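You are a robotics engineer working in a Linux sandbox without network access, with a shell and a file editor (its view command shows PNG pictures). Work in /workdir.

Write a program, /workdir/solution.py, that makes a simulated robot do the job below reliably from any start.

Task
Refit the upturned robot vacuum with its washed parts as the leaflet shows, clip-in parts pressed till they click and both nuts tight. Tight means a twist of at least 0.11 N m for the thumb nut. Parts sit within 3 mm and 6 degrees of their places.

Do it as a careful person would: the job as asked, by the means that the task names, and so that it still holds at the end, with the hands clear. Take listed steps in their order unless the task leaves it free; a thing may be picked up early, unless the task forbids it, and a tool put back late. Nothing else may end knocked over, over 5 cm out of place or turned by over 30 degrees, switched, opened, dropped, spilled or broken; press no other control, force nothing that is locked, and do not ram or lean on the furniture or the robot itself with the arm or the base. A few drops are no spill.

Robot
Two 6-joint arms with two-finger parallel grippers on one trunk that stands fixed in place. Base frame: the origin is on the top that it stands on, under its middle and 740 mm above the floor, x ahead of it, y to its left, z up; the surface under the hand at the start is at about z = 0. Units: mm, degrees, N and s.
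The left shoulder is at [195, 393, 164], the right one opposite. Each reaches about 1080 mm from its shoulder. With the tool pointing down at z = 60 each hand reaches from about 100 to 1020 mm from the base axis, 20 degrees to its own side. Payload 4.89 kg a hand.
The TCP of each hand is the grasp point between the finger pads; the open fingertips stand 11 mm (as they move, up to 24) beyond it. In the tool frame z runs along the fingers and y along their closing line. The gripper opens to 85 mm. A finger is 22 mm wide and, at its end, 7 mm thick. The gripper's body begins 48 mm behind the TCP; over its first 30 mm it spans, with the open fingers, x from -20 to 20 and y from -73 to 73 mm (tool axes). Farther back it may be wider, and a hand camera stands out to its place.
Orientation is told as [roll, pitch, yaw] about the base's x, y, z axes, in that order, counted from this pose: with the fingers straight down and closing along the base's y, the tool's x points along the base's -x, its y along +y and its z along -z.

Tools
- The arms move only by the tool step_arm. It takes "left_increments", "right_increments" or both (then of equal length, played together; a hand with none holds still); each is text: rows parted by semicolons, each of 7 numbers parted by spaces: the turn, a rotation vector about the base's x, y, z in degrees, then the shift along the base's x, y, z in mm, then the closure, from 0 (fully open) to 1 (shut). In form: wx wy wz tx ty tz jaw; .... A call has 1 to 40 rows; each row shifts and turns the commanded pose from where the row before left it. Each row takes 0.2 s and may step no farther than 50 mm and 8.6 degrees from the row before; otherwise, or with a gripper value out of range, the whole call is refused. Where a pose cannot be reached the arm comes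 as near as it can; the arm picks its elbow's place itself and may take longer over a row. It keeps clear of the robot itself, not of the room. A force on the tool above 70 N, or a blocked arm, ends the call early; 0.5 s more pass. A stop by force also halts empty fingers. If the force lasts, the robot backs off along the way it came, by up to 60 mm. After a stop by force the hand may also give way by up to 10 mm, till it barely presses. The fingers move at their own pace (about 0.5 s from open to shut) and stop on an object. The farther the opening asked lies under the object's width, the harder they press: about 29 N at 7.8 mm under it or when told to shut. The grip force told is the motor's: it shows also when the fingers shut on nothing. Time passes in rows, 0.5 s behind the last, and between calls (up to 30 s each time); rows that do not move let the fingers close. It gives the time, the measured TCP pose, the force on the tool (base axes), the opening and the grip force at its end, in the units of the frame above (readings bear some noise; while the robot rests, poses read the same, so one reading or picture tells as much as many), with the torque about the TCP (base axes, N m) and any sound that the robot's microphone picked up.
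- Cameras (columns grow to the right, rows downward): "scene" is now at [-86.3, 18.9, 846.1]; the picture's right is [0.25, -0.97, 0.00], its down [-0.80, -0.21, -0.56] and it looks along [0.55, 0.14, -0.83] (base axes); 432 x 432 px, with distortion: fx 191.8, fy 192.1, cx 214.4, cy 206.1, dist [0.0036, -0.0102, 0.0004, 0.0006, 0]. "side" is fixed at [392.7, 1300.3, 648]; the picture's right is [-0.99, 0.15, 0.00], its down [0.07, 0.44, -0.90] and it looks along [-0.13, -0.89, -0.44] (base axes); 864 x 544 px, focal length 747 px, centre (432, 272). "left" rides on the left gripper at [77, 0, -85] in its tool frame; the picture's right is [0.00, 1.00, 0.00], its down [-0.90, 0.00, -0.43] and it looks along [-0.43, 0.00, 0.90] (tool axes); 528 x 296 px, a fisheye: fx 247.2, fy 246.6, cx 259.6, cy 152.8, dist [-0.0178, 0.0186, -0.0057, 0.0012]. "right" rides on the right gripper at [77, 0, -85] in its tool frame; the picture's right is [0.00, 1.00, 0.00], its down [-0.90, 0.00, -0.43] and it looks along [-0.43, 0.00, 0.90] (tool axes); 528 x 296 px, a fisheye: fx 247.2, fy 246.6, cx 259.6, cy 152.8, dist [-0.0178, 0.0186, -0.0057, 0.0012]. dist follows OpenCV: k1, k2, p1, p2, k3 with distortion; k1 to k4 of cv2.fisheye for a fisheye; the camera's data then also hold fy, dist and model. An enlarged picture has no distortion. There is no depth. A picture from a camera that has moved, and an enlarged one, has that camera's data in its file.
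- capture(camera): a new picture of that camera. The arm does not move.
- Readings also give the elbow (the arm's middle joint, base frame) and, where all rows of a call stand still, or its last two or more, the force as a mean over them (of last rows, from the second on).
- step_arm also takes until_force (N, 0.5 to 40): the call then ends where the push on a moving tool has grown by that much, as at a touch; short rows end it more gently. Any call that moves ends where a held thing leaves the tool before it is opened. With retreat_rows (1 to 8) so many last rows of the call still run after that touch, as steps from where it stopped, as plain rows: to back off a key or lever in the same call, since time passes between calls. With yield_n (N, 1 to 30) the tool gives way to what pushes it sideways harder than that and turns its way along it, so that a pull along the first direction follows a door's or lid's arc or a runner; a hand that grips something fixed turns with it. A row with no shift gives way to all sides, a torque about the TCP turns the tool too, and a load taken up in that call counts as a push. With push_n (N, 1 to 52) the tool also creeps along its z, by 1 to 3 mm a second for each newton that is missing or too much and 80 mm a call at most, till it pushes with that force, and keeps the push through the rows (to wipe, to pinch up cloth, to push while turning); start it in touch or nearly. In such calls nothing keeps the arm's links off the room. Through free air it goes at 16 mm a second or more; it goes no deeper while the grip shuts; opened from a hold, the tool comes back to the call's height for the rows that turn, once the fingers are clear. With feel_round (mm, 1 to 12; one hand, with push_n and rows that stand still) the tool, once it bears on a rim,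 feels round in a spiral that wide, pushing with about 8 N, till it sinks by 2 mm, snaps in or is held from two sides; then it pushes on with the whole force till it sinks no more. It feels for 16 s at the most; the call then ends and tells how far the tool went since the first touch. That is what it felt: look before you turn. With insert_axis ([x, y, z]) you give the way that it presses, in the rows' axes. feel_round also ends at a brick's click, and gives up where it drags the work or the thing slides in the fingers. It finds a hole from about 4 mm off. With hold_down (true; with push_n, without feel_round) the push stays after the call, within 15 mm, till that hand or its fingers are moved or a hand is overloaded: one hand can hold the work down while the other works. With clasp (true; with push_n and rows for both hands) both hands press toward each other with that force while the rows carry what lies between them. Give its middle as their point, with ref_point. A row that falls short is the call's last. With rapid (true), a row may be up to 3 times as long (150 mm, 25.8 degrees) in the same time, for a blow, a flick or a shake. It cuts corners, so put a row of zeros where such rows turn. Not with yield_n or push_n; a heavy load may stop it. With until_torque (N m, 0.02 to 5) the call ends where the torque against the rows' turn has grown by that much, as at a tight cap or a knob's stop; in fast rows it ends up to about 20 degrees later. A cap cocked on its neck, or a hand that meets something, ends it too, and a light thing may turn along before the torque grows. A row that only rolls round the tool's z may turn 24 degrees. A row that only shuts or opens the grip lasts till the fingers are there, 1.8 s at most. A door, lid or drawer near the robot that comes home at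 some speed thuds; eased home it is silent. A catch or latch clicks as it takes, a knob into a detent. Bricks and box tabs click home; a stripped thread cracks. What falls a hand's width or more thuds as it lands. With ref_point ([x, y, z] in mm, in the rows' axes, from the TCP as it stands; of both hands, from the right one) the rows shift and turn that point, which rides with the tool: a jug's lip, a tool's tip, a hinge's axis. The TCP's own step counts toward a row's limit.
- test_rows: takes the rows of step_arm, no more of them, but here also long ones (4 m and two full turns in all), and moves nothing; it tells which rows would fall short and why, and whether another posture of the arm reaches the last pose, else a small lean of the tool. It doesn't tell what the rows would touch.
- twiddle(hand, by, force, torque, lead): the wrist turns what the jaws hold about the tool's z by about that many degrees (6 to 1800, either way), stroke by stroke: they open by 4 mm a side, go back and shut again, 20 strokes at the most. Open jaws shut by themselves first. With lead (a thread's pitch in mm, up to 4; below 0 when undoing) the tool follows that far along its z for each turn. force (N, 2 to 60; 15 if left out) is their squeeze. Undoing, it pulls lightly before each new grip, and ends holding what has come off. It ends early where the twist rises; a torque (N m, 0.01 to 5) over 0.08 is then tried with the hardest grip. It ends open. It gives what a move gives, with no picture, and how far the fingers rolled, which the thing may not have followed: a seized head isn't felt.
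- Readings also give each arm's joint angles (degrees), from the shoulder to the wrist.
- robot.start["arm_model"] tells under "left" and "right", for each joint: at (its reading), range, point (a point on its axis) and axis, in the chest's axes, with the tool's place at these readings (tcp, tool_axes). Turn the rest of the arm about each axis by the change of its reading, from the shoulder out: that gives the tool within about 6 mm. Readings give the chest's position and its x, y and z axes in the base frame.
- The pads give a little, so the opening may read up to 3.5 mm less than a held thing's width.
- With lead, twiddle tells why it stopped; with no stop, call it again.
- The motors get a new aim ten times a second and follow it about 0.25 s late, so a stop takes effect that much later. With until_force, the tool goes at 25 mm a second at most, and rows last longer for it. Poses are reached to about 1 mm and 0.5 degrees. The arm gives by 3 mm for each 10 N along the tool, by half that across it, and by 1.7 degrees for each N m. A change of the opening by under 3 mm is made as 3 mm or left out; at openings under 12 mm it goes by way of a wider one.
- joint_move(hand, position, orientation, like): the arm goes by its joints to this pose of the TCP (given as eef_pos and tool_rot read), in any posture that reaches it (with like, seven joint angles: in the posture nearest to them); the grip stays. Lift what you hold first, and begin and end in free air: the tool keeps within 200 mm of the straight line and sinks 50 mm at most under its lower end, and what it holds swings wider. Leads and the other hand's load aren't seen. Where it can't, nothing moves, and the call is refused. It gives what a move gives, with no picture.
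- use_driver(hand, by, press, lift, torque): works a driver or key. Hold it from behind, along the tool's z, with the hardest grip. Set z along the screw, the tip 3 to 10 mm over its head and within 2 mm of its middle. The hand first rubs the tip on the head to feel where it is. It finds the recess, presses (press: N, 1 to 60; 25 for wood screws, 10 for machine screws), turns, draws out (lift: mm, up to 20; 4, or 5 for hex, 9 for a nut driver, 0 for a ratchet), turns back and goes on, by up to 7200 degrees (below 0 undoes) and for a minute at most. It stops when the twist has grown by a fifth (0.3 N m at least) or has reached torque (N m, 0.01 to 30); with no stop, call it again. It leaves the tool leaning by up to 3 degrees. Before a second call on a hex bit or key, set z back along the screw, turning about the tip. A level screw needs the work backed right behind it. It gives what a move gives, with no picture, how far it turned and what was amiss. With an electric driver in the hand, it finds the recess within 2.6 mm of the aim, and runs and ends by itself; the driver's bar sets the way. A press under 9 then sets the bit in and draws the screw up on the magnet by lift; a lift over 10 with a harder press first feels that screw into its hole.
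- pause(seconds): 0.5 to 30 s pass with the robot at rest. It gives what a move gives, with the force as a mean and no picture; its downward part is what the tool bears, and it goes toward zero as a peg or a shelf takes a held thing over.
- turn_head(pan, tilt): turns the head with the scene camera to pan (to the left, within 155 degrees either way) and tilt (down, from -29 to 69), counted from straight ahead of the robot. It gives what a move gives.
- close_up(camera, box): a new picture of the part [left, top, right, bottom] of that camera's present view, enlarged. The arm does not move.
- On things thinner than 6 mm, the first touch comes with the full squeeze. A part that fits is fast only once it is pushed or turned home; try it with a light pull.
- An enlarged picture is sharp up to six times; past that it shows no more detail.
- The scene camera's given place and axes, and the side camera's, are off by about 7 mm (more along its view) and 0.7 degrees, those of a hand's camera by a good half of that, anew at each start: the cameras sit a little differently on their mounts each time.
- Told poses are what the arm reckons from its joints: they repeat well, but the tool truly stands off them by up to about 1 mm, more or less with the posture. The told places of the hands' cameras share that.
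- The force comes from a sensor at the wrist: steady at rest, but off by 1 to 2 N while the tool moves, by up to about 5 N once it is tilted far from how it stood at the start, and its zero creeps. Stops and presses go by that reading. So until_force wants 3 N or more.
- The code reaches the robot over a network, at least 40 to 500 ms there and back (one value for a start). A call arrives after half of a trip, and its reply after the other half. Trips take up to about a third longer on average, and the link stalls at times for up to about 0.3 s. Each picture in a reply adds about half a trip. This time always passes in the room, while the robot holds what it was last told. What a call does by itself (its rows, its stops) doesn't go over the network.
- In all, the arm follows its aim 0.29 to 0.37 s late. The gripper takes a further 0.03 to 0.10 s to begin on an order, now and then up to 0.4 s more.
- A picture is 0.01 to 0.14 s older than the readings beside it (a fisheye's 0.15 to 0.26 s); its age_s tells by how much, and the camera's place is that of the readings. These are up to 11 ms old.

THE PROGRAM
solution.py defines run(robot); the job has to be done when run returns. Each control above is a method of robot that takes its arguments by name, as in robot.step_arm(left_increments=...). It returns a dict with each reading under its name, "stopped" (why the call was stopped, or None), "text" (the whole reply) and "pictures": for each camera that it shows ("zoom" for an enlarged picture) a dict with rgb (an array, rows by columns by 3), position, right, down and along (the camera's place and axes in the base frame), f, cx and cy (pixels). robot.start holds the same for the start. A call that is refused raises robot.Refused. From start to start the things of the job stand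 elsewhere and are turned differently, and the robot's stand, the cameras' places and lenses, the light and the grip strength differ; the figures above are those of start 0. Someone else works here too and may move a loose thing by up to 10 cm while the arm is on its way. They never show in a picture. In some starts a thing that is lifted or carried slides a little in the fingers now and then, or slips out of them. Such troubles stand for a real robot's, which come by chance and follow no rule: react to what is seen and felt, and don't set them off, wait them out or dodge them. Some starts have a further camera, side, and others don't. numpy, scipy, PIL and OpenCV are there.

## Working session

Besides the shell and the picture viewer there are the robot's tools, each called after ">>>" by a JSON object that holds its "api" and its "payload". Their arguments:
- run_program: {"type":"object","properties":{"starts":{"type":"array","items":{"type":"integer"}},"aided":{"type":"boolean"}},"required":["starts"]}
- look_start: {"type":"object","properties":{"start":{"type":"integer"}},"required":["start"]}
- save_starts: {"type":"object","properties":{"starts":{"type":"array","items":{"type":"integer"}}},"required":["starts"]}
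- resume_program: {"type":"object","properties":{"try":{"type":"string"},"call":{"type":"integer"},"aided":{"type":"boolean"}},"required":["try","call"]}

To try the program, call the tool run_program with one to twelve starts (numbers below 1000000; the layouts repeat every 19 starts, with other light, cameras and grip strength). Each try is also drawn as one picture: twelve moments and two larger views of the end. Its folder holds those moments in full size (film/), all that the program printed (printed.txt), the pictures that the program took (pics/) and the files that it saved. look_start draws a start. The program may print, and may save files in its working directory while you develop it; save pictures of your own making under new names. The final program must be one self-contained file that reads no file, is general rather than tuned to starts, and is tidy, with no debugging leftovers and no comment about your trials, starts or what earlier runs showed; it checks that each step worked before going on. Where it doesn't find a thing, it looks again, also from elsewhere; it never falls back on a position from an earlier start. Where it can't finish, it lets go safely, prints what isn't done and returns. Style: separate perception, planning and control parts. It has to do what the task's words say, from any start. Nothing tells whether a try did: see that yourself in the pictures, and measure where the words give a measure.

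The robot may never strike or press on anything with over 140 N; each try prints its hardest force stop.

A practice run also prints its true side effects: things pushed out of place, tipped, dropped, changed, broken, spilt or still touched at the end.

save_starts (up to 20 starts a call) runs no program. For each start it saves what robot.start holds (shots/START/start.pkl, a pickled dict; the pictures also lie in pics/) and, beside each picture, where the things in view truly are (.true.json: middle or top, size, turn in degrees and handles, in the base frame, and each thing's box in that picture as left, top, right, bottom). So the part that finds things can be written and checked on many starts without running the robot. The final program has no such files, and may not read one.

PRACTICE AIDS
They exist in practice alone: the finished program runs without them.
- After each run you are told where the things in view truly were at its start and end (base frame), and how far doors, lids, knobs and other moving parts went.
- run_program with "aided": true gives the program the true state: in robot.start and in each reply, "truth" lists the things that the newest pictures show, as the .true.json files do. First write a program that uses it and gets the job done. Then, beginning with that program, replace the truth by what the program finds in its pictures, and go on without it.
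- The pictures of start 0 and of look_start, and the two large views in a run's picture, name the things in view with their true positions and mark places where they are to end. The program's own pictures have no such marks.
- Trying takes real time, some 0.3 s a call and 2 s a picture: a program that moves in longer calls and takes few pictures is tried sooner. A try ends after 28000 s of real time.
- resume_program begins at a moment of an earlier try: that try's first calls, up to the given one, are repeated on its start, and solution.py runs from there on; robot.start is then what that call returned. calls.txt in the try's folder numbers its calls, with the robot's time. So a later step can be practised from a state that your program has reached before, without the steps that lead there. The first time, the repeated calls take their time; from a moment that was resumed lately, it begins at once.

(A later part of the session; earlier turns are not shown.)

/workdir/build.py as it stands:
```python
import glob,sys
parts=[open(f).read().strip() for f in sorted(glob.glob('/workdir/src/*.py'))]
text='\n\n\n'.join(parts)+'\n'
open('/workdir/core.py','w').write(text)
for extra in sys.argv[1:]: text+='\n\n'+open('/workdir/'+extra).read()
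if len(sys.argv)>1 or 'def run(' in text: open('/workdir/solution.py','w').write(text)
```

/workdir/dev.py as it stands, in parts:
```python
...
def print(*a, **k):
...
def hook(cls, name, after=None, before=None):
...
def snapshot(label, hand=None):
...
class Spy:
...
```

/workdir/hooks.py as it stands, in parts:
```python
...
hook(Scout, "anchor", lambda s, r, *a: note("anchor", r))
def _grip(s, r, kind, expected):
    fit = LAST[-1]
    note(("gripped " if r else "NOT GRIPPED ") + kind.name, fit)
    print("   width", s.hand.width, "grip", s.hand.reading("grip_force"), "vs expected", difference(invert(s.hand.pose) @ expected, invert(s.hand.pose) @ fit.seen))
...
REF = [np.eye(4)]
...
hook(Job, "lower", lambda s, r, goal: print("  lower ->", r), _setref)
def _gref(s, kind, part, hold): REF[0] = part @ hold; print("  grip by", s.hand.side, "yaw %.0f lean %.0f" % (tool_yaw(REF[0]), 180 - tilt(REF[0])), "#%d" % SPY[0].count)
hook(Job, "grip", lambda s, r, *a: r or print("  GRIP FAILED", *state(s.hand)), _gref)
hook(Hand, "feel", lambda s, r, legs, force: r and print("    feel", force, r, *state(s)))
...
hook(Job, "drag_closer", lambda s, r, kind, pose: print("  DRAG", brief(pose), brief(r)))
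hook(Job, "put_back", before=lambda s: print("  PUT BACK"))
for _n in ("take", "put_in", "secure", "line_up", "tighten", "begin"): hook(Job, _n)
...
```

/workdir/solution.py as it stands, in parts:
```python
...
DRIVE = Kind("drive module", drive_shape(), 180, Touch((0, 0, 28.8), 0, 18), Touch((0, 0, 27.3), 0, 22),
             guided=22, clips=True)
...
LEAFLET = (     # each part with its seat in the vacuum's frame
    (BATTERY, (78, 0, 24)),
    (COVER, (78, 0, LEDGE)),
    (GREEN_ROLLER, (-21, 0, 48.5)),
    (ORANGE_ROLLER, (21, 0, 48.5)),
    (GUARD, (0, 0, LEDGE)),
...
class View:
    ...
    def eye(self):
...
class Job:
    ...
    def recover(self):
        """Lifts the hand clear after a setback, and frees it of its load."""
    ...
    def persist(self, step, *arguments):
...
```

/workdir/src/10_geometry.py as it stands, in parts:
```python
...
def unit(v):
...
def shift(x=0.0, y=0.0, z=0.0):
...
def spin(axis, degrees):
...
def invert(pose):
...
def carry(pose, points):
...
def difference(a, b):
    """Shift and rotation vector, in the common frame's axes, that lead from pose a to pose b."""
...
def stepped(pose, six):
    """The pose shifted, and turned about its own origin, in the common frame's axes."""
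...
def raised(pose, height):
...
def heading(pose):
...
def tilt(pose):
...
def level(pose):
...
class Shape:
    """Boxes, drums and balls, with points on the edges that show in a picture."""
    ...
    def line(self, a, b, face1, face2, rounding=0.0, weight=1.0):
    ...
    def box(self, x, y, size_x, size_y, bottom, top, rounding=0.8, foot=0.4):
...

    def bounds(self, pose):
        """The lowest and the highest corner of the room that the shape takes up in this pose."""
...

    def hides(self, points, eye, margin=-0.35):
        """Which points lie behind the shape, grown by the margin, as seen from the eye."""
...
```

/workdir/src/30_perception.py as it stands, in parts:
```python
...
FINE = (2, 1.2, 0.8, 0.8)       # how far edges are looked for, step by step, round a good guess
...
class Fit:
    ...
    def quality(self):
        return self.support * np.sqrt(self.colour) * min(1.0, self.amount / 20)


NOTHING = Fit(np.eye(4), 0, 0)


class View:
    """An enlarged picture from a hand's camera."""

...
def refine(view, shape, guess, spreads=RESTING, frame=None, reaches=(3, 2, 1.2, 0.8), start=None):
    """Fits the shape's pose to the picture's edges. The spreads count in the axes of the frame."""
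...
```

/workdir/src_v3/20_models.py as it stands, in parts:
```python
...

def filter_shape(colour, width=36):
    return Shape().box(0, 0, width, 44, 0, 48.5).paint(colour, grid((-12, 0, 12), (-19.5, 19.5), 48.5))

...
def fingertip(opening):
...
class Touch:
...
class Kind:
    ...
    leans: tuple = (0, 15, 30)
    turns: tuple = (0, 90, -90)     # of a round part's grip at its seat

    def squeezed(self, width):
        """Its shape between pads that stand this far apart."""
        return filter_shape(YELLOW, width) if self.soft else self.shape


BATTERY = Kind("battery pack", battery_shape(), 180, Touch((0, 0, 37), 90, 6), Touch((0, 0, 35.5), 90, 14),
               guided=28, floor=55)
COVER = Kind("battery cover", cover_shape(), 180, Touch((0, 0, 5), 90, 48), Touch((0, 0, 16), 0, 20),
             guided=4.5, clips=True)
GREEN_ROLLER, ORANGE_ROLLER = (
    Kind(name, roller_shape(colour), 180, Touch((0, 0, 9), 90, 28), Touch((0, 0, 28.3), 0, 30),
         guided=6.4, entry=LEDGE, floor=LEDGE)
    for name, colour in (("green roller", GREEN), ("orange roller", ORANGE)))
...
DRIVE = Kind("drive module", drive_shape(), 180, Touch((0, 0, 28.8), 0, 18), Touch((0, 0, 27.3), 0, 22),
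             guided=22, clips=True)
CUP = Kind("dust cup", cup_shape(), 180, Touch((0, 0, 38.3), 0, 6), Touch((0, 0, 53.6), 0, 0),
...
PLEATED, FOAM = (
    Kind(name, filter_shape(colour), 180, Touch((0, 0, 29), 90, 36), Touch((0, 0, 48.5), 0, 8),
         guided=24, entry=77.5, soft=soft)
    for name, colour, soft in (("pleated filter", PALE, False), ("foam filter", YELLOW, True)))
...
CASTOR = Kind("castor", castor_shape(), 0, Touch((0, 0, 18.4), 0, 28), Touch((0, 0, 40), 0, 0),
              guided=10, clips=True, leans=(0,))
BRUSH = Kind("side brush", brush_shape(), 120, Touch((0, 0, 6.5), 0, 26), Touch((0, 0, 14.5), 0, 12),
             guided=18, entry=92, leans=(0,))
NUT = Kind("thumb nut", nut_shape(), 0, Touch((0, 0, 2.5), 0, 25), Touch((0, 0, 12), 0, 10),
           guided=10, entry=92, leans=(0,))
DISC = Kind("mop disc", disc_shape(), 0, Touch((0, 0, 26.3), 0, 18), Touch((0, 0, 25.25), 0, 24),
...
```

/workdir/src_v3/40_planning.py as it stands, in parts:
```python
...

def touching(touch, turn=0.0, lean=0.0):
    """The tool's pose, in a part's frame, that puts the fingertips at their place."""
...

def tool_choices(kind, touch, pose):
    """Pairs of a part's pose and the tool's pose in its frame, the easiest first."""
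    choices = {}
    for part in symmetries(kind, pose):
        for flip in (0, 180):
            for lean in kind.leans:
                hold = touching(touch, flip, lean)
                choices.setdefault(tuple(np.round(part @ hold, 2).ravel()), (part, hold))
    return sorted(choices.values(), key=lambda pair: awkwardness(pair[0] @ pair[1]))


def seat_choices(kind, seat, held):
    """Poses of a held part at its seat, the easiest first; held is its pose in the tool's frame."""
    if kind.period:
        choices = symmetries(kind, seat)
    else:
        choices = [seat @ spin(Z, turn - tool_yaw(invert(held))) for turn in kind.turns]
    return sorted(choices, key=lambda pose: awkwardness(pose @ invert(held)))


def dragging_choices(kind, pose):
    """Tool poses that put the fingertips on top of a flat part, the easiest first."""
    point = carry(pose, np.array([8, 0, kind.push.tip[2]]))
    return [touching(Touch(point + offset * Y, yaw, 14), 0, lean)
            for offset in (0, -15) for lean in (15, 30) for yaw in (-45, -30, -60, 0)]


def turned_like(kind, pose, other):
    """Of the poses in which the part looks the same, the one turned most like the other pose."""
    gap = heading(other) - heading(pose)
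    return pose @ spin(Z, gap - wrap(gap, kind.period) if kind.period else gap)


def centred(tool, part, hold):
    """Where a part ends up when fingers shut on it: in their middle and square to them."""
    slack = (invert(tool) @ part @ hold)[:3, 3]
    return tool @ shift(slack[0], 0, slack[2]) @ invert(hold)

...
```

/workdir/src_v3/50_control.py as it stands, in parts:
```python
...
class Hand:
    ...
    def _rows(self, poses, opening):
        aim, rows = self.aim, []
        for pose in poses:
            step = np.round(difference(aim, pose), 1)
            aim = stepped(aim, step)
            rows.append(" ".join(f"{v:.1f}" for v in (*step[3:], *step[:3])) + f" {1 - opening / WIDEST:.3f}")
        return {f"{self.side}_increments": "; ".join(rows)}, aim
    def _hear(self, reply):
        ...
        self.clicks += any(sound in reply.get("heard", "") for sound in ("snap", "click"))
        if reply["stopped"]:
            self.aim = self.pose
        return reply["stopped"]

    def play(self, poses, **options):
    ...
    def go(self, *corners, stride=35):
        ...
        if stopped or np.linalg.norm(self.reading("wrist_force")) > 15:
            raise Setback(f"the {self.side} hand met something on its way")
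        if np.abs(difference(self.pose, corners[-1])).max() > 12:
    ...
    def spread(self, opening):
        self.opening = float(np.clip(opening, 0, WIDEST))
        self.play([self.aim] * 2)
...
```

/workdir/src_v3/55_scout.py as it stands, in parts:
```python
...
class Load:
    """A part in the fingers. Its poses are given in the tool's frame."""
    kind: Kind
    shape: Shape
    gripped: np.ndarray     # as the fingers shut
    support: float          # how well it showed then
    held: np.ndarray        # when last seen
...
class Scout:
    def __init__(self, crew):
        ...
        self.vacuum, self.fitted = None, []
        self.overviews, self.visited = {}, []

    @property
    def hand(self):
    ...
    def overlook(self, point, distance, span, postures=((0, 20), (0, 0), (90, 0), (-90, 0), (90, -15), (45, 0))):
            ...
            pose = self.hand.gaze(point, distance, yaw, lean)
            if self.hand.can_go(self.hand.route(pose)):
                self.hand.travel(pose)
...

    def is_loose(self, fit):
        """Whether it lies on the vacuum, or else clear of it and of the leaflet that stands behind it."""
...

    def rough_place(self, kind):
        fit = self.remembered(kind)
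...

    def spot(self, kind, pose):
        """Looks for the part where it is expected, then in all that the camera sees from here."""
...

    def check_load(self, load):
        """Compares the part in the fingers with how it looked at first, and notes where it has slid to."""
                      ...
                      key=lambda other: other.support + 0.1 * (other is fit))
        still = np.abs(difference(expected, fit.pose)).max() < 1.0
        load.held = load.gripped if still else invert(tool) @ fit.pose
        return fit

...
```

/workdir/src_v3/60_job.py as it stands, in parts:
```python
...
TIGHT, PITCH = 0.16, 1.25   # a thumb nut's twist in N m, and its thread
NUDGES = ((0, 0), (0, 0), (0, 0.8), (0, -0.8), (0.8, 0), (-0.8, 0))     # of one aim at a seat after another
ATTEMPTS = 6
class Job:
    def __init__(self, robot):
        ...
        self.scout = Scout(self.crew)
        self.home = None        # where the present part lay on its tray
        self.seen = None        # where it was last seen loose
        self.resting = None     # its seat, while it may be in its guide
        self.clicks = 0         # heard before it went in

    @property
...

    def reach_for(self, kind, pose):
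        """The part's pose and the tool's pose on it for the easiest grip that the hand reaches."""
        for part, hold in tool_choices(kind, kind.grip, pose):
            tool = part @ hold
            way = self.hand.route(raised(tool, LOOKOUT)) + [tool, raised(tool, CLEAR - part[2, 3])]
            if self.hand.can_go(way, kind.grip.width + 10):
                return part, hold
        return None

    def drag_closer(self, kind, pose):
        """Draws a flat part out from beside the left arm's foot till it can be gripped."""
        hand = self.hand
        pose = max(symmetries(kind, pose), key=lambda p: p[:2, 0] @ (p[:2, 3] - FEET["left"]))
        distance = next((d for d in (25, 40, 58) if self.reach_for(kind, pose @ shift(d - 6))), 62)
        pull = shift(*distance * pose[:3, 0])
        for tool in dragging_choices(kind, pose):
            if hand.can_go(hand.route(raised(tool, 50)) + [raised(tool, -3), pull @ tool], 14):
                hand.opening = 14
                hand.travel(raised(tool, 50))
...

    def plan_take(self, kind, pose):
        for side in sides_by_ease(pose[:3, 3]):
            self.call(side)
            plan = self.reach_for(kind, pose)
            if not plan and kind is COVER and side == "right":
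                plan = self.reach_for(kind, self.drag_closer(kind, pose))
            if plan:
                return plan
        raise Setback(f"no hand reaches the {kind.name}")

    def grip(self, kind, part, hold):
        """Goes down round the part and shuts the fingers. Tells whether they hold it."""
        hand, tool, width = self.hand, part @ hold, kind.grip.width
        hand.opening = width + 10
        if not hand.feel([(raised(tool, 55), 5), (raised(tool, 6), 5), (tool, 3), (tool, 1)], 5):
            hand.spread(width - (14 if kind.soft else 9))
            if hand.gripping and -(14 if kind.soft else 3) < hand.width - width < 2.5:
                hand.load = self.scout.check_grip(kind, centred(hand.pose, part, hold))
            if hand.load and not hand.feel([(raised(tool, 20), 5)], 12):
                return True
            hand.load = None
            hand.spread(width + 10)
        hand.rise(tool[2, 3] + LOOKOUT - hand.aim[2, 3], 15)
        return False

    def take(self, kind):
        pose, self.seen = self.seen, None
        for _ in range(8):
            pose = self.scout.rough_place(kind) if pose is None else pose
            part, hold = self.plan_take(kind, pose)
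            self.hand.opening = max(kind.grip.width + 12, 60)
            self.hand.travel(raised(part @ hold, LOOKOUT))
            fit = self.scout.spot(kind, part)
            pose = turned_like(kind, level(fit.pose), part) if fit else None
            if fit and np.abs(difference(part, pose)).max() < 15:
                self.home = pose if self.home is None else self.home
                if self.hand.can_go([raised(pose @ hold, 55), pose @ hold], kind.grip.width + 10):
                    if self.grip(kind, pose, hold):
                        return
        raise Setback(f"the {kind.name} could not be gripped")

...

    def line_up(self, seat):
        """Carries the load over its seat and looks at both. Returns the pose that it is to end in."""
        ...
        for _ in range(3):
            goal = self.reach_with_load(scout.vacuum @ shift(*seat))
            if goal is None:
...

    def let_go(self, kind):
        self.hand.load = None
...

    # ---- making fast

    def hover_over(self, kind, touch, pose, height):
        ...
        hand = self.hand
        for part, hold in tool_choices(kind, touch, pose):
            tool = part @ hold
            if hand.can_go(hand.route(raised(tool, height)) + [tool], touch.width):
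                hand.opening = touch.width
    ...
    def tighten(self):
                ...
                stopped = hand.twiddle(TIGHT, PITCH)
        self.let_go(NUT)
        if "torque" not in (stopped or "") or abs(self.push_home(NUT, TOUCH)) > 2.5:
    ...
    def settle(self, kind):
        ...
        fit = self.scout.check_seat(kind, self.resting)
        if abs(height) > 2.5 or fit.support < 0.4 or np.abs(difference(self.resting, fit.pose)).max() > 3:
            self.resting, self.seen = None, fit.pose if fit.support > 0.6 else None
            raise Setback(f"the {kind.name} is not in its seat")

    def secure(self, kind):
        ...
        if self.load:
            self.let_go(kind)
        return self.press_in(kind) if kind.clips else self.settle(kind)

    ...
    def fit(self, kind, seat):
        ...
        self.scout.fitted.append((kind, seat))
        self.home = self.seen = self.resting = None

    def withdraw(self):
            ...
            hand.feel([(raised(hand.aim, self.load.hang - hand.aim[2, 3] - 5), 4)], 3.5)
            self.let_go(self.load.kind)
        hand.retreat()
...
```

View /tmp/m.png

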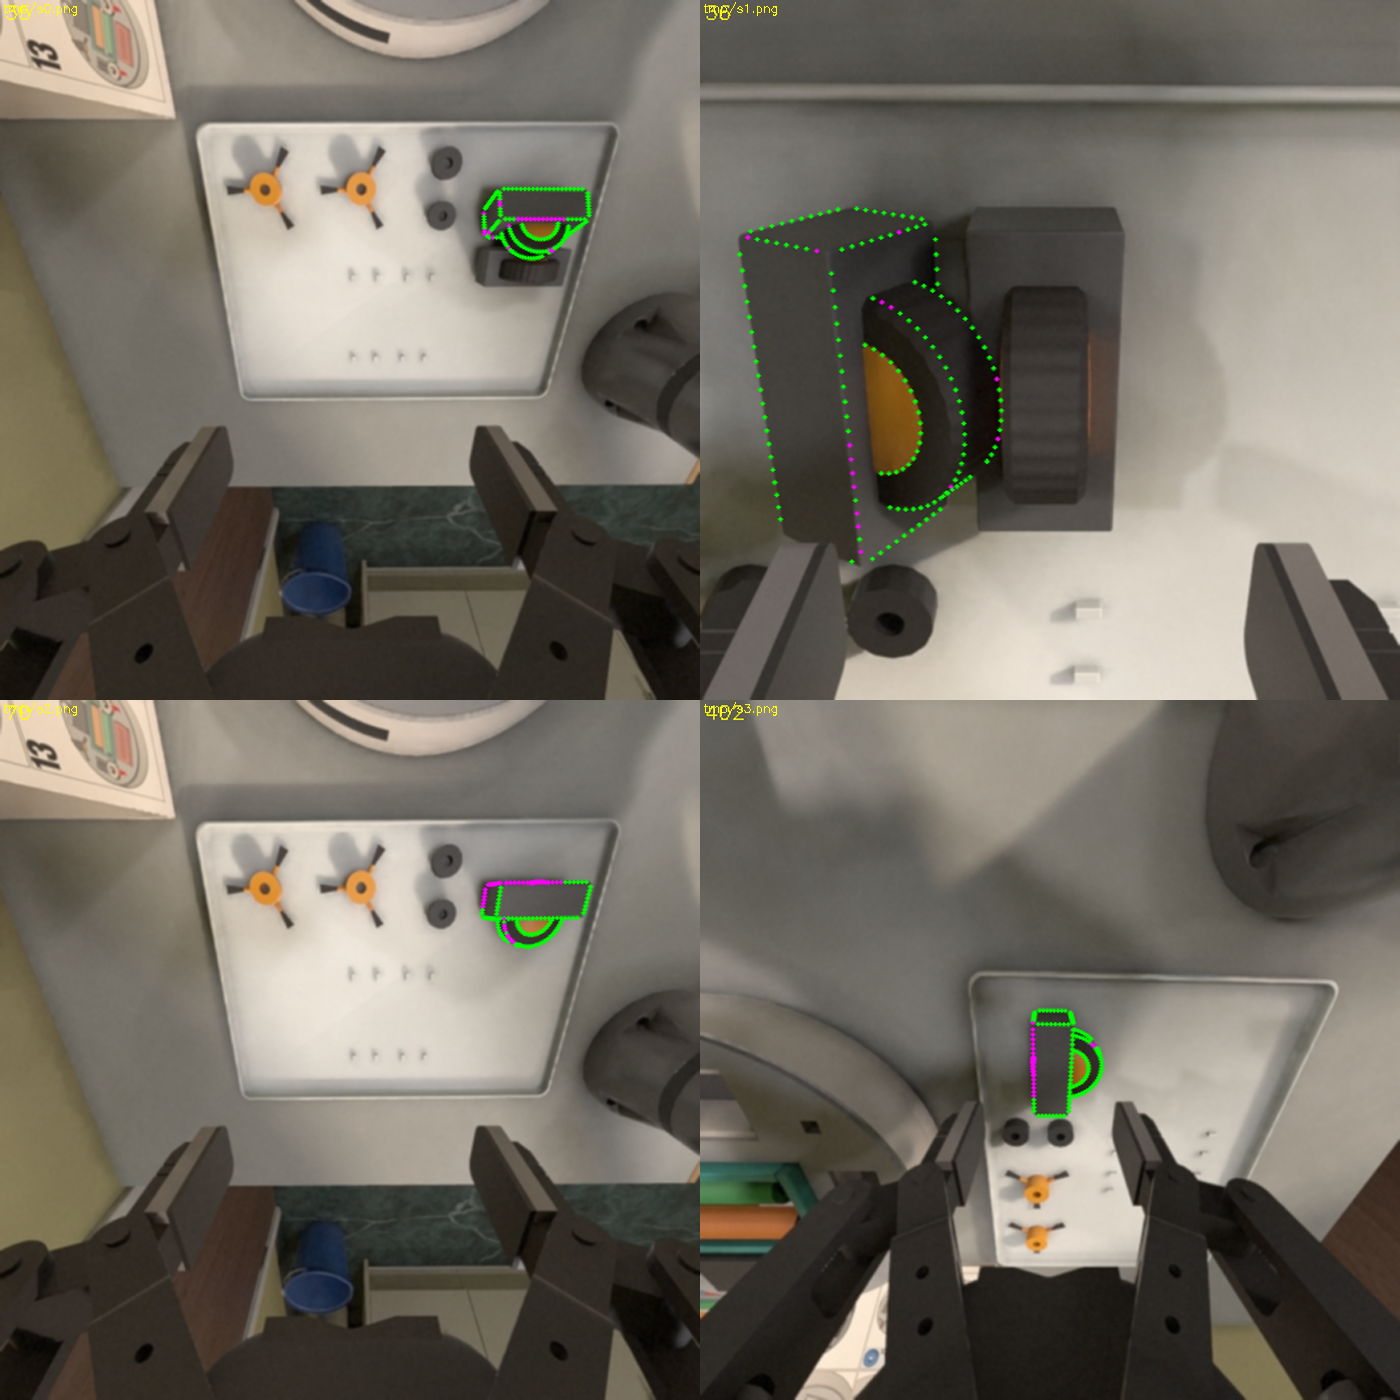

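```bash
cd /workdir && cat > ed.py <<'E'
def sub(f,a,b):
    s=open(f).read(); assert s.count(a)==1,(f,a,s.count(a)); open(f,'w').write(s.replace(a,b))
def between(f,a,b,new):
    s=open(f).read(); i=s.index(a); j=s.index(b,i) if b else len(s); open(f,'w').write(s[:i]+new+s[j:])
G,M,P,L,C,S,J=['/workdir/src/'+n for n in ('10_geometry.py','20_models.py','30_perception.py','40_planning.py','50_control.py','55_scout.py','60_job.py')]
E
python3 - <<'E'
from ed import *
# geometry
between(G,'    def bounds(self, pose):','    def hides(self','''    def footing(self, pose):
        """The point under the middle of the shape in this pose, level with its lowest point."""
        points = carry(pose, np.vstack([np.vstack(self.edges)[:, :3], np.zeros(3)]))
        return np.r_[(points.min(0) + points.max(0))[:2] / 2, points[:, 2].min()]

    def resting(self, pose):
        """The pose shifted till the shape rests on the origin."""
        return shift(*-self.footing(pose)) @ pose

''')
# models
sub(M,'''def filter_shape(colour, width=36):
    return Shape().box(0, 0, width, 44, 0, 48.5)''','''def filter_shape(colour, size=(36, 44)):
    return Shape().box(0, 0, *size, 0, 48.5)''')
sub(M,'''    turns: tuple = (0, 90, -90)     # of a round part's grip at its seat

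    def squeezed(self, width):
        """Its shape between pads that stand this far apart."""
        return filter_shape(YELLOW, width) if self.soft else self.shape
''','''    turns: tuple = (0, 90, -90)     # of a round part's grip at its seat
    clamps: tuple = ()              # grips on it once it has fallen over
    stands: bool = True             # by itself, on a flat top

    def squeezed(self, touch, width):
        """Its shape between pads that stand this far apart."""
        return filter_shape(YELLOW, (width, 44) if touch.turn else (36, width)) if self.soft else self.shape

    @property
    def falls(self):
        """Turns by which it may lean on something or lie on its side."""
        most = dict.fromkeys((0, 90) if self.period else (0,), 30) | {touch.turn: 165 for touch in self.clamps}
        return [spin(X if turn else Y, angle) for turn in most for angle in range(15, most[turn] + 1, 15)]
''')
sub(M,'''               guided=28, floor=55)
COVER''','''               guided=28, floor=55, clamps=(Touch((0, 0, 20), 0, 70),))
COVER''')
sub(M,"guided=22, clips=True)","guided=22, clips=True, clamps=(Touch((0, 0, 17), 90, 76),))")
sub(M,'''           guided=28, floor=55)
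PLEATED''','''           guided=28, floor=55, clamps=(Touch((0, 0, 51), 0, 6),))
PLEATED''')
sub(M,"guided=24, entry=77.5, soft=soft)","guided=24, entry=77.5, soft=soft, clamps=(Touch((0, 0, 26), 90, 36), Touch((0, 0, 26), 0, 44)))")
sub(M,'''              guided=10, clips=True, leans=(0,))
BRUSH''','''              guided=10, clips=True, leans=(0,), clamps=(Touch((0, 0, 24), 0, 28),), stands=False)
BRUSH''')
sub(M,"guided=10, entry=92, leans=(0,))","guided=10, entry=92, leans=(0,), clamps=(Touch((0, 0, 9), 0, 25),))")
sub(M,'''            guided=10, clips=True, leans=(0,))
PAD''','''            guided=10, clips=True, leans=(0,), clamps=(Touch((0, 0, 25.5), 0, 52),), stands=False)
PAD''')
# planning
sub(L,'''FEET =''','''LEANS = (-25, 40)       # how far the tool may lean, close over a tray
FEET =''')
sub(L,'''def touching(touch''','''def excess_lean(pose):
    lean = np.degrees(np.arctan2(pose[2, 0], -pose[2, 2]))
    return lean - np.clip(lean, *LEANS)


def backed(tool, distance):
    """The tool drawn up, square to its closing line."""
    return shift(*distance * unit(Z - tool[2, 1] * tool[:3, 1])) @ tool


@dataclass
class Grasp:
    touch: Touch
    part: np.ndarray
    hold: np.ndarray    # the tool's pose in the part's frame

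    @property
    def tool(self):
        return self.part @ self.hold


def touching(touch''')
between(L,'def tool_choices(','def seat_choices','''def tool_choices(kind, touch, pose):
    """Ways to put the fingertips at their place on a part, the easiest first."""
    grasps = [Grasp(touch, part, touching(touch, flip, lean))
              for part in symmetries(kind, pose) for flip in (0, 180) for lean in kind.leans]
    distinct = {tuple(np.round(grasp.tool, 2).ravel()): grasp for grasp in grasps}
    return sorted(distinct.values(), key=lambda grasp: awkwardness(grasp.tool))


def clamping_choices(kind, pose):
    """Grasps that close along the line round which a part fell, and come as much from its top as they can."""
    touch = min(kind.clamps, key=lambda touch: abs((pose @ spin(Z, touch.turn))[2, 1]))
    squares = [tool_pose(touch.tip, touch.turn + flip) for flip in (0, 180)]
    return [Grasp(touch, pose, square @ spin(Y, -excess_lean(pose @ square)) @ shift(z=6 - fingertip(touch.width)))
            for square in squares]


def grip_choices(kind, pose, failed):
    """Grasps of a loose part, the easiest first; those like the tool's failed poses come later."""
    def cost(grasp):
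        likeness = [(invert(tool) @ grasp.tool).diagonal()[:2] for tool in failed
                    if np.linalg.norm(tool[:3, 3] - grasp.tool[:3, 3]) < 30]
        return awkwardness(grasp.tool) + sum(30 * (x > 0.99) + 20 * y ** 2 for x, y in likeness)

    fallen = kind.clamps and tilt(pose) > 20
    return sorted(clamping_choices(kind, pose) if fallen else tool_choices(kind, kind.grip, pose), key=cost)


''')
sub(L,'''def dragging_choices''','''def tipped(shape, goal, held):
    """The goal tipped as far as spares the tool too great a lean. Let go, the part drops back onto its foot."""
    tool = goal @ invert(held)
    return shift(*shape.footing(goal)) @ shape.resting(tool @ spin(Y, -excess_lean(tool)) @ held)


def dragging_choices''')
sub(L,"    gap = heading(other) - heading(pose)\n","    gap = heading(invert(pose) @ other)\n")
sub(L,'''def centred(tool, part, hold):''','''def centred(tool, grasp):''')
sub(L,'''    slack = (invert(tool) @ part @ hold)[:3, 3]
    return tool @ shift(slack[0], 0, slack[2]) @ invert(hold)''','''    slack = (invert(tool) @ grasp.tool)[:3, 3]
    return tool @ shift(slack[0], 0, slack[2]) @ invert(grasp.hold)''')
# control
sub(C,'''        aim, rows = self.aim, []
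''','''        aim, rows, closure = self.aim, [], np.clip(1 - opening / WIDEST, 0, 1)
''')
sub(C,'''f" {1 - opening / WIDEST:.3f}")''','''f" {closure:.3f}")''')
sub(C,'''        if reply["stopped"]:
            self.aim = self.pose
        return reply["stopped"]
''','''        stopped = reply["stopped"] or ("out of reach" if "hand out of reach" in reply["text"] else None)
        if stopped:
            self.aim = self.pose
        return stopped
''')
sub(C,'''            raise Setback(f"the {self.side} hand met something on its way")''','''            raise Setback(f"the {self.side} hand was stopped on its way")''')
sub(C,"self.opening = float(np.clip(opening, 0, WIDEST))","self.opening = opening")
# scout
sub(S,'''    kind: Kind
    shape: Shape
''','''    kind: Kind
    touch: Touch
    shape: Shape
''')
sub(S,'''        self.overviews, self.visited = {}, []
''','''        self.overviews, self.visited = {}, []
        self.wary = False       # whether the present part may have fallen over
''')
sub(S,'''            if self.hand.can_go(self.hand.route(pose)):''','''            farther = shift(*15 * unit(pose[:3, 3] - (*FEET[self.hand.side], 0))) @ pose
            if self.hand.can_go(self.hand.route(pose) + [farther]):''')
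between(S,'    def is_loose(','    def rough_place','''    def is_loose(self, kind, fit):
        """Whether it lies on the vacuum unfitted, or else clear of it and of the leaflet that stands behind it."""
        place = kind.shape.footing(fit.pose)
        x, y, z = place - self.vacuum[:3, 3]
        fitted = any(other is kind and np.linalg.norm(carry(self.vacuum, np.array(seat)) - place) < 25
                     for other, seat in self.fitted)
        return (np.hypot(x, y) > 160) == (z < 20) and (x < 180 or abs(y) > 230) and not fitted

    def remembered(self, kind):
        """The best fit of the part in the overviews that has not been visited yet."""
        fits = [fit for side, view in self.overviews.items()
                for fit in search(view, kind.shape, kind.period, ZONES[side], 200) if self.is_loose(kind, fit)
                and not any(k is kind and np.linalg.norm(point - fit.pose[:3, 3]) < 20 for k, point in self.visited)]
        return max(fits, key=lambda fit: fit.quality, default=NOTHING)

''')
between(S,'    def spot(','    def check_load','''    def identify(self, view, kind, centre, reach):
        """The likeliest fit of the part in a close view. Lying on its side, it has to show better than upright."""
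        def best(fits):
            fits = [fit for fit in fits if fit.support > 0.68 and fit.quality > 0.45 and self.is_loose(kind, fit)]
            return max(fits, key=lambda fit: fit.merit, default=None)

        fit = best(search(view, kind.shape, kind.period, centre, reach))
        if self.wary and (fit is None or fit.support < 0.93):
            fits = [other for fallen in kind.falls
                    for other in search(view, kind.shape, 360, centre, max(reach, 40), 3, fallen=fallen)]
            fit = best([other for other in fits if tilt(other.pose) > 4] + ([fit] if fit else []))
        return fit

    def spot(self, kind, pose):
        """Looks for the part where it is expected, then in all that the camera sees from here."""
        self.visited.append((kind, pose[:3, 3]))
        centre = kind.shape.footing(pose)
        centre[2] = TRAY if centre[2] < 20 else centre[2]
        for span, reach in ((kind.shape.radius + (60 if self.wary else 40), 25), (220, 130)):
            fit = self.identify(self.hand.look(centre + 15 * Z, span), kind, centre, reach)
            if fit:
                return fit
        return None

    # ---- parts in the fingers

    def look_at_fingers(self, kind, pose):
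        return self.hand.look(carry(pose, kind.grip.tip[2] / 2 * Z), kind.shape.radius + 18)

    def check_grip(self, kind, grasp):
        """The load, if the part shows between the shut fingers much as expected."""
        hand = self.hand
        expected, shape = centred(hand.pose, grasp), kind.squeezed(grasp.touch, hand.width)
        spreads = np.array([2, 2, 0.4, 0.1, 0.1, 1]) if tilt(grasp.part) < 1 else np.full(6, 2.0)
        fit = refine(self.look_at_fingers(kind, expected), shape, expected, spreads, reaches=FINE)
        if fit.support < 0.55:
            return None
        held = invert(hand.pose) @ fit.pose
        return Load(kind, grasp.touch, shape, held, fit.support, held, hand.pose[2, 3] - shape.footing(expected)[2])

''')
sub(S,'''        still = np.abs(difference(expected, fit.pose)).max() < 1.0
        load.held = load.gripped if still else invert(tool) @ fit.pose
''','''        change = difference(expected, fit.pose)
        load.held = invert(tool) @ stepped(expected, change / 2 if np.abs(change).max() < 1.0 else change)
''')
sub(P,'''        return self.support * np.sqrt(self.colour) * min(1.0, self.amount / 20)
''','''        return self.support * np.sqrt(self.colour) * min(1.0, self.amount / 20)

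    @property
    def merit(self):
        """Ranks fits of one thing that lie in different ways; the likelier ways count for more."""
        odds = np.interp(tilt(self.pose), (2, 4, 100, 130), (1.08, 1, 1, 0.9))
        return odds * self.support * (self.colour * self.amount) ** 0.2
''')
# job
sub(J,'''NUDGES = ((0, 0), (0, 0), (0, 0.8), (0, -0.8), (0.8, 0), (-0.8, 0))     # of one aim at a seat after another''',
'''NUDGES = ((0, 0), (0, 0), (0, 0.8), (0, -0.8), (0.8, 0), (-0.8, 0),     # of one aim at a seat after another
          (0.9, 0.9), (-0.9, -0.9), (0.9, -0.9), (-0.9, 0.9))''')
sub(J,'''        self.home = None        # where the present part lay on its tray
        self.seen = None        # where it was last seen loose
        self.resting = None     # its seat, while it may be in its guide
        self.clicks = 0         # heard before it went in
''','''        self.turn_to_next()

    def turn_to_next(self):
        self.home = None        # where the present part lay on its tray
        self.leads = []         # where to look for it first
        self.failed = []        # the tool's poses in grips on it that failed
        self.resting = None     # its seat, while it may be in its guide
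        self.clicks = 0         # heard before it went in
        self.scout.wary = False
''')
between(J,'    def reach_for(','    def drag_closer','''    def reach_for(self, kind, pose):
        """The easiest grasp of the part that the hand reaches."""
        for grasp in grip_choices(kind, pose, self.failed):
            tool = grasp.tool
            way = self.hand.route(backed(tool, LOOKOUT)) + [tool, raised(tool, CLEAR - pose[2, 3])]
            if self.hand.can_go(way, grasp.touch.width + 10):
                return grasp
        return None

''')
between(J,'    def plan_take(','    def line_up','''    def plan_take(self, kind, pose):
        for side in sides_by_ease(pose[:3, 3]):
            self.call(side)
            grasp = self.reach_for(kind, pose)
            if not grasp and kind is COVER and side == "right":
                grasp = self.reach_for(kind, self.drag_closer(kind, pose))
            if grasp:
                return grasp
        raise Setback(f"no hand reaches the {kind.name}")

    def grip(self, kind, grasp):
        """Goes down round the part, shuts the fingers and lifts it a little, if they hold it."""
        hand, tool, width = self.hand, grasp.tool, grasp.touch.width
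        hand.opening = width + 10
        hand.feel([(backed(tool, 55), 5), (backed(tool, 6), 5), (tool, 3), (tool, 1)], 5)
        if self.height_over(tool) < 3.5:
            hand.spread(width - (14 if kind.soft else 9))
            if hand.gripping and -(16 if kind.soft else 3) < hand.width - width < 2.5:
                hand.load = self.scout.check_grip(kind, grasp)
            if hand.load and not hand.feel([(backed(tool, 20), 5)], 12):
                return
            hand.load = None
            hand.spread(width + 10)
        self.failed.append(tool)
        hand.go(backed(hand.aim, LOOKOUT - self.height_over(tool)), stride=15)

    def approach(self, kind, pose):
        """Looks at the part from over its grip. If it lies as was thought, grips it; else returns how it lies."""
        grasp = self.plan_take(kind, pose)
        hand, width = self.hand, grasp.touch.width
        hand.opening = max(width + 12, 60)
        hand.travel(backed(grasp.tool, LOOKOUT))
        fit = self.scout.spot(kind, grasp.part)
        if fit is None:
            return None
        planned = grasp.part
        grasp.part = turned_like(kind, level(fit.pose) if tilt(fit.pose) < 4 else fit.pose, planned)
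        if np.abs(difference(planned, grasp.part)).max() < 15:
            if self.home is None:
                self.home = shift(*planned[:2, 3], TRAY) @ spin(Z, heading(planned)) if tilt(planned) > 4 else grasp.part
            if hand.can_go([backed(grasp.tool, 55), grasp.tool], width + 10):
                self.grip(kind, grasp)
        return grasp.part

    def is_fit_to_place(self, load):
        """A part that had fallen over is first stood up, unless it cannot stand."""
        from_above = excess_lean(invert(load.held)) >= 0
        return load.touch is load.kind.grip or (from_above and not load.kind.stands)

    def take(self, kind):
        pose = None
        for _ in range(10):
            if pose is None:
                pose = self.leads.pop(0) if self.leads else self.scout.rough_place(kind)
            failures = len(self.failed)
            pose = self.approach(kind, pose)
            if self.load and self.is_fit_to_place(self.load):
                return
            if self.load:
                self.put_back()
                pose = None
            elif len(self.failed) > failures and len(self.failed) % 3 == 0:
                break
        raise Setback(f"the {kind.name} could not be gripped")

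    # ---- placing

    def reach_with_load(self, goals):
        """The first of these poses of the load that the hand reaches."""
        load = self.load
        for goal in goals:
            way = self.hand.route(hovering(load.kind, goal, load.held)) + [goal @ invert(load.held)]
            if self.hand.can_go(way):
                return goal
        return None

''')
sub(J,"goal = self.reach_with_load(scout.vacuum @ shift(*seat))","goal = self.reach_with_load(seat_choices(load.kind, scout.vacuum @ shift(*seat), load.held))")
between(J,'    def let_go(','    # ---- making fast','''    def let_go(self, touch):
        self.hand.load = None
        self.hand.spread(touch.width + 6)
        self.hand.rise(30)

    def put_back(self):
        """Stands the load on its tray again, to be gripped afresh."""
        hand, load = self.hand, self.load
        self.scout.check_load(load)
        goals = [tipped(load.shape, goal, load.held) for goal in seat_choices(load.kind, self.home, load.held)]
        for goal in goals:
            if self.reach_with_load([goal]) is not None:
                tool = goal @ invert(load.held)
                hand.travel(hovering(load.kind, goal, load.held))
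                hand.feel([(raised(tool, 70), 5), (raised(tool, 12), 5), (raised(tool, -6), 1.5)], 3.5)
                if self.height_over(tool) < 15:
                    self.leads = [self.home]
                    return self.let_go(load.touch)
                hand.retreat()
        raise Setback(f"the {load.kind.name} cannot be put back")

''')
sub(J,'''        for part, hold in tool_choices(kind, touch, pose):
            tool = part @ hold
            if hand.can_go(hand.route(raised(tool, height))''','''        for tool in (grasp.tool for grasp in tool_choices(kind, touch, pose)):
            if hand.can_go(hand.route(raised(tool, height))''')
sub(J,"self.let_go(NUT)","self.let_go(NUT.grip)")
sub(J,'''        if abs(height) > 2.5 or fit.support < 0.4 or np.abs(difference(self.resting, fit.pose)).max() > 3:
            self.resting, self.seen = None, fit.pose if fit.support > 0.6 else None
''','''        felt = height < 2.5 and (fit.colour > 0.3 if kind.soft else height > -2.5)      # fingertips sink into foam
        if not felt or fit.support < 0.4 or np.abs(difference(self.resting, fit.pose)).max() > 3:
            self.resting, self.leads = None, [fit.pose] if fit.support > 0.6 else []
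''')
sub(J,"            self.let_go(kind)\n        return self.press_in","            self.let_go(self.load.touch)\n        return self.press_in")
sub(J,'''        hand = self.hand
        if self.load and not hand.gripping:
            hand.load = None
            self.scout.overviews = {}
        if not self.load:
            hand.spread(min(hand.width + 8, WIDEST))
''','''        hand, scout = self.hand, self.scout
        scout.wary = True
        if self.load and not hand.gripping:
            over_vacuum = np.linalg.norm(hand.pose[:2, 3] - scout.vacuum[:2, 3]) < 150
            below = shift(*hand.pose[:2, 3], TOP if over_vacuum else TRAY) @ spin(Z, heading(self.home))
            hand.load, self.resting, self.leads, scout.overviews = None, None, [self.home, below], {}
        if not self.load:
            hand.spread(hand.width + 8)
''')
sub(J,"        self.home = self.seen = self.resting = None\n","        self.turn_to_next()\n")
sub(J,"self.let_go(self.load.kind)","self.let_go(self.load.touch)")
E
python3 build.py dev.py hooks.py run1.py; grep -n "self.seen" src/*.py; python3 -c "import sys; print(sys.version)"
```

```text
3.13.15 (main, Aug  5 2026, 12:25:43) [GCC 15.3.0]
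```

```bash
cd /workdir && ls *.py; grep -l "resume\|Spy(robot," *.py; grep mount runs/020_start32/dev.txt; sed -n 1,6p runs/020_start32/log.txt | cut -c1-300; ls shots/13; grep -n "anchor" runs/020_start32/dev.txt | sed -n 4,6p
```

```text
build.py
core.py
dbg.py
dev.py
ed.py
ex1.py
ex10.py
ex11.py
ex12.py
ex2.py
ex3.py
ex4.py
ex5.py
ex6.py
ex7.py
ex8.py
ex9.py
fitall.py
fitkind.py
fitparts.py
fitstud.py
fitvac.py
fitvac2.py
floors.py
geo.py
hooks.py
lib0.py
mont.py
rimfit.py
run1.py
solution.py
stats.py
steps.py
t_bias.py
t_brush.py
t_cal.py
t_held.py
t_moves.py
t_search.py
t_stray.py
t_zone.py
tab.py
tab2.py
  mount [-0.06 -1.19  2.42 -0.23  0.33 -0.  ] vacuum [350.3   2.6   0.3   0.5] strays 0.31 views 5
  mount [ 4.26  1.5   4.58  0.01 -0.5  -0.33] vacuum [350.    3.1  -0.1   0.3] strays 0.19 views 5
#1 test_rows {'left_increments': '0.0 19.9 0.0 -143.2 36.6 -46.7 0.000'}
   -> every row is in reach
#2 step_arm {'left_increments': '7 rows .. 0 0.0 -0.0 0.000; 0.0 -0.0 0.0 -0.0 0.0 -0.0 0.000'}
   -> time: 2.2 | left_eef_pos: [457.8, 379.3, 268.6] | left_tool_rot: [0.1, 20.0, 0.0] | left_wrist_force: [0.3, -0.3, 0.3] | left_mean force: [-0.46, -0.08, -0.05] | left_wrist_torque: [0.06, -0.01, -0.02] | left_grip_width: 85.2 | left_grip_force: 0.0 | left_joint angles: [-11.3, -2.4, 0.0, 101.1
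#3 close_up {'camera': 'left', 'box': [83, 0, 435, 295]}
   -> 1.02 times; it has an f, cx and cy of its own
pics
start.pkl
55:  [23] anchor [350.5   2.1   0.3   0.5] tilt 0.1 s0.97 n376 c0.80
70:  [29] anchor [350.1   3.3  -0.    0.4] tilt 0.0 s0.89 n352 c0.80
202:  [68] anchor [350.6   2.5   0.1   0.5] tilt 0.0 s0.89 n290 c0.80
```

>>> {"api": "save_starts", "payload": {"starts": [32]}}

```text
shots/32: start.pkl, pics/000_scene.true.json, pics/000_right.true.json, pics/000_left.true.json, pics/000_side.true.json
```

```bash
cd /workdir && python3 - <<'E'
from ed import *
sub('hooks.py',"def _grip(s, r, kind, expected):\n    fit = LAST[-1]\n","def _grip(s, r, kind, grasp):\n    fit = LAST[-1]; expected = centred(s.hand.pose, grasp)\n")
sub('hooks.py',"def _gref(s, kind, part, hold): REF[0] = part @ hold;","def _gref(s, kind, grasp): REF[0] = grasp.tool;")
sub('hooks.py','lambda s, r, *a: r or print("  GRIP FAILED"','lambda s, r, *a: s.load or print("  GRIP FAILED"')
sub('hooks.py','''hook(Job, "put_back", before=lambda s: print("  PUT BACK"))''','''hook(Job, "put_back", lambda s, r: snapshot("put back"), before=lambda s: print("  PUT BACK"))''')
between(J,'        goals = [tipped(','    # ---- making fast','''        for goal in (tipped(load.shape, goal, load.held) for goal in seat_choices(load.kind, self.home, load.held)):
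            if self.load and self.reach_with_load([goal]) is not None:
                tool = goal @ invert(load.held)
                hand.travel(hovering(load.kind, goal, load.held))
                hand.feel([(raised(tool, 70), 5), (raised(tool, 12), 5), (raised(tool, -6), 1.5)], 3.5)
                if self.height_over(tool) < 15:
                    self.let_go(load.touch)
                    self.leads = [self.home]
                hand.retreat()

''')
sub(J,'''            if self.load and self.is_fit_to_place(self.load):
                return
            if self.load:
                self.put_back()
                pose = None
            elif len(self.failed) > failures and len(self.failed) % 3 == 0:
                break
''','''            if self.load and not self.is_fit_to_place(self.load):
                self.put_back()
                pose = None
            if self.load:
                return
            if len(self.failed) > failures and len(self.failed) % 3 == 0:
                break
''')
E
cat > mkresume.py <<'E'
"""mkresume.py START RUNDIR SIDE NFITTED BODYFILE"""
import sys,pickle,re,numpy as np
start,run,side,n,body=sys.argv[1:6]
s=pickle.load(open(f'shots/{start}/start.pkl','rb'))
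def plain(v):
    if isinstance(v,dict): return {k:plain(x) for k,x in v.items() if k not in('rgb','text','truth')}
    if isinstance(v,np.ndarray): return v.tolist()
    if isinstance(v,(list,tuple)): return [plain(x) for x in v]
    return v.item() if hasattr(v,'item') else v
base=plain(s); base['pictures']={k:base['pictures'][k] for k in('left','right')}
ms=re.findall(r'mount \[(.*?)\] vacuum \[(.*?)\]',open(run+'/dev.txt').read())
mounts=[[float(x) for x in m[0].split()] for m in ms]; vac=[float(x) for x in ms[0][1].split()]
open('resume.py','w').write(f'''BASE = {base!r}
for _s in ("left", "right"): BASE["pictures"][_s]["rgb"] = np.zeros((296, 528, 3))
def run(robot):
    spy = Spy(robot, BASE); job = Job(spy); spy.last = robot.start
    for h, m in zip(("right", "left"), {mounts!r}): job.crew.hands[h].mount = np.array(m)
    for h in job.crew.hands.values(): h.reply = robot.start; h.aim = h.pose; h.opening = h.width
    job.crew.active = job.crew.hands["{side}"]; job.crew.away = job.crew.hands["{'left' if side=='right' else 'right'}"]
    job.scout.vacuum = shift({vac[0]}, {vac[1]}, 0) @ spin(Z, {vac[3]}); job.scout.fitted = list(LEAFLET[:{n}])
'''+''.join('    '+l for l in open(body)))
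E
cat > body.py <<'E'
job.home = shift(239.8, 247.4, 4.5) @ spin(Z, .4)
job.hand.load = Load(DRIVE, DRIVE.grip, DRIVE.shape, np.eye(4), .8, np.eye(4), 50)
job.recover()
for kind, seat in LEAFLET[5:7]: job.persist(job.fit, kind, seat)
job.persist(job.withdraw)
E
python3 mkresume.py 32 runs/020_start32 right 5 body.py && python3 build.py dev.py hooks.py resume.py && python3 -c "
import solution"
```

```text
(no output)
```

>>> {"api": "resume_program", "payload": {"try": "020_start32", "call": 169}}

```text
start 32: the program ran to its end; ended at 1213 s after 462 calls; force stops 0; side effects: none; picture: runs/022_start32/film.png
truly, at the start (base frame, mm): robot vacuum middle [351.0, 3.0, 46.0], turned -90.0 degrees; battery pack middle [272.0, 409.0, 28.0], turned -90.0 degrees; orange roller middle [389.0, 375.0, 18.0], turned -90.0 degrees; green roller middle [334.0, 374.0, 18.0], turned -90.0 degrees; side brush middle [488.0, 250.0, 11.0], turned -90.0 degrees; side brush middle [403.0, 250.0, 11.0], turned -90.0 degrees; dust cup middle [484.0, -280.0, 31.0], turned -91.0 degrees; foam filter middle [404.0, -253.0, 29.0], turned -91.0 degrees; pleated filter middle [402.0, -338.0, 29.0], turned -91.0 degrees; mop pad middle [226.0, -289.0, 10.0], turned -91.0 degrees; mop pad middle [224.0, -379.0, 10.0], turned -91.0 degrees; battery cover middle [214.0, 404.0, 12.0], turned -90.0 degrees; drive module middle [240.0, 314.0, 30.0], turned -90.0 degrees; drive module middle [240.0, 248.0, 30.0], turned -90.0 degrees; castor middle [312.0, -336.0, 24.0], turned -91.0 degrees; roller guard middle [472.0, 375.0, 11.0], turned -90.0 degrees
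truly, at the end (base frame, mm): robot vacuum middle [351.0, 3.0, 46.0], turned -90.0 degrees; battery pack middle [429.0, 4.0, 48.0], turned 90.0 degrees; orange roller middle [372.0, 3.0, 63.0], turned -90.0 degrees; green roller middle [331.0, 2.0, 63.0], turned -89.0 degrees; side brush middle [488.0, 250.0, 11.0], turned -90.0 degrees; side brush middle [403.0, 250.0, 11.0], turned -90.0 degrees; dust cup middle [484.0, -280.0, 31.0], turned -91.0 degrees; foam filter middle [404.0, -253.0, 29.0], turned -91.0 degrees; pleated filter middle [402.0, -338.0, 29.0], turned -91.0 degrees; mop pad middle [226.0, -289.0, 10.0], turned -91.0 degrees; mop pad middle [224.0, -379.0, 10.0], turned -91.0 degrees; battery cover middle [429.0, 3.0, 70.0], turned -90.0 degrees; drive module middle [352.0, -109.0, 66.0], turned -90.0 degrees; drive module middle [351.0, 115.0, 66.0], turned -89.0 degrees; castor middle [312.0, -336.0, 24.0], turned -91.0 degrees; roller guard middle [351.0, 3.0, 69.0], turned -90.0 degrees
  SETBACK in take #34: the drive module could not be gripped
  SETBACK in take #71: the drive module could not be gripped
  SETBACK in take #388: the drive module could not be gripped
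END fitted 7 t=1209
```

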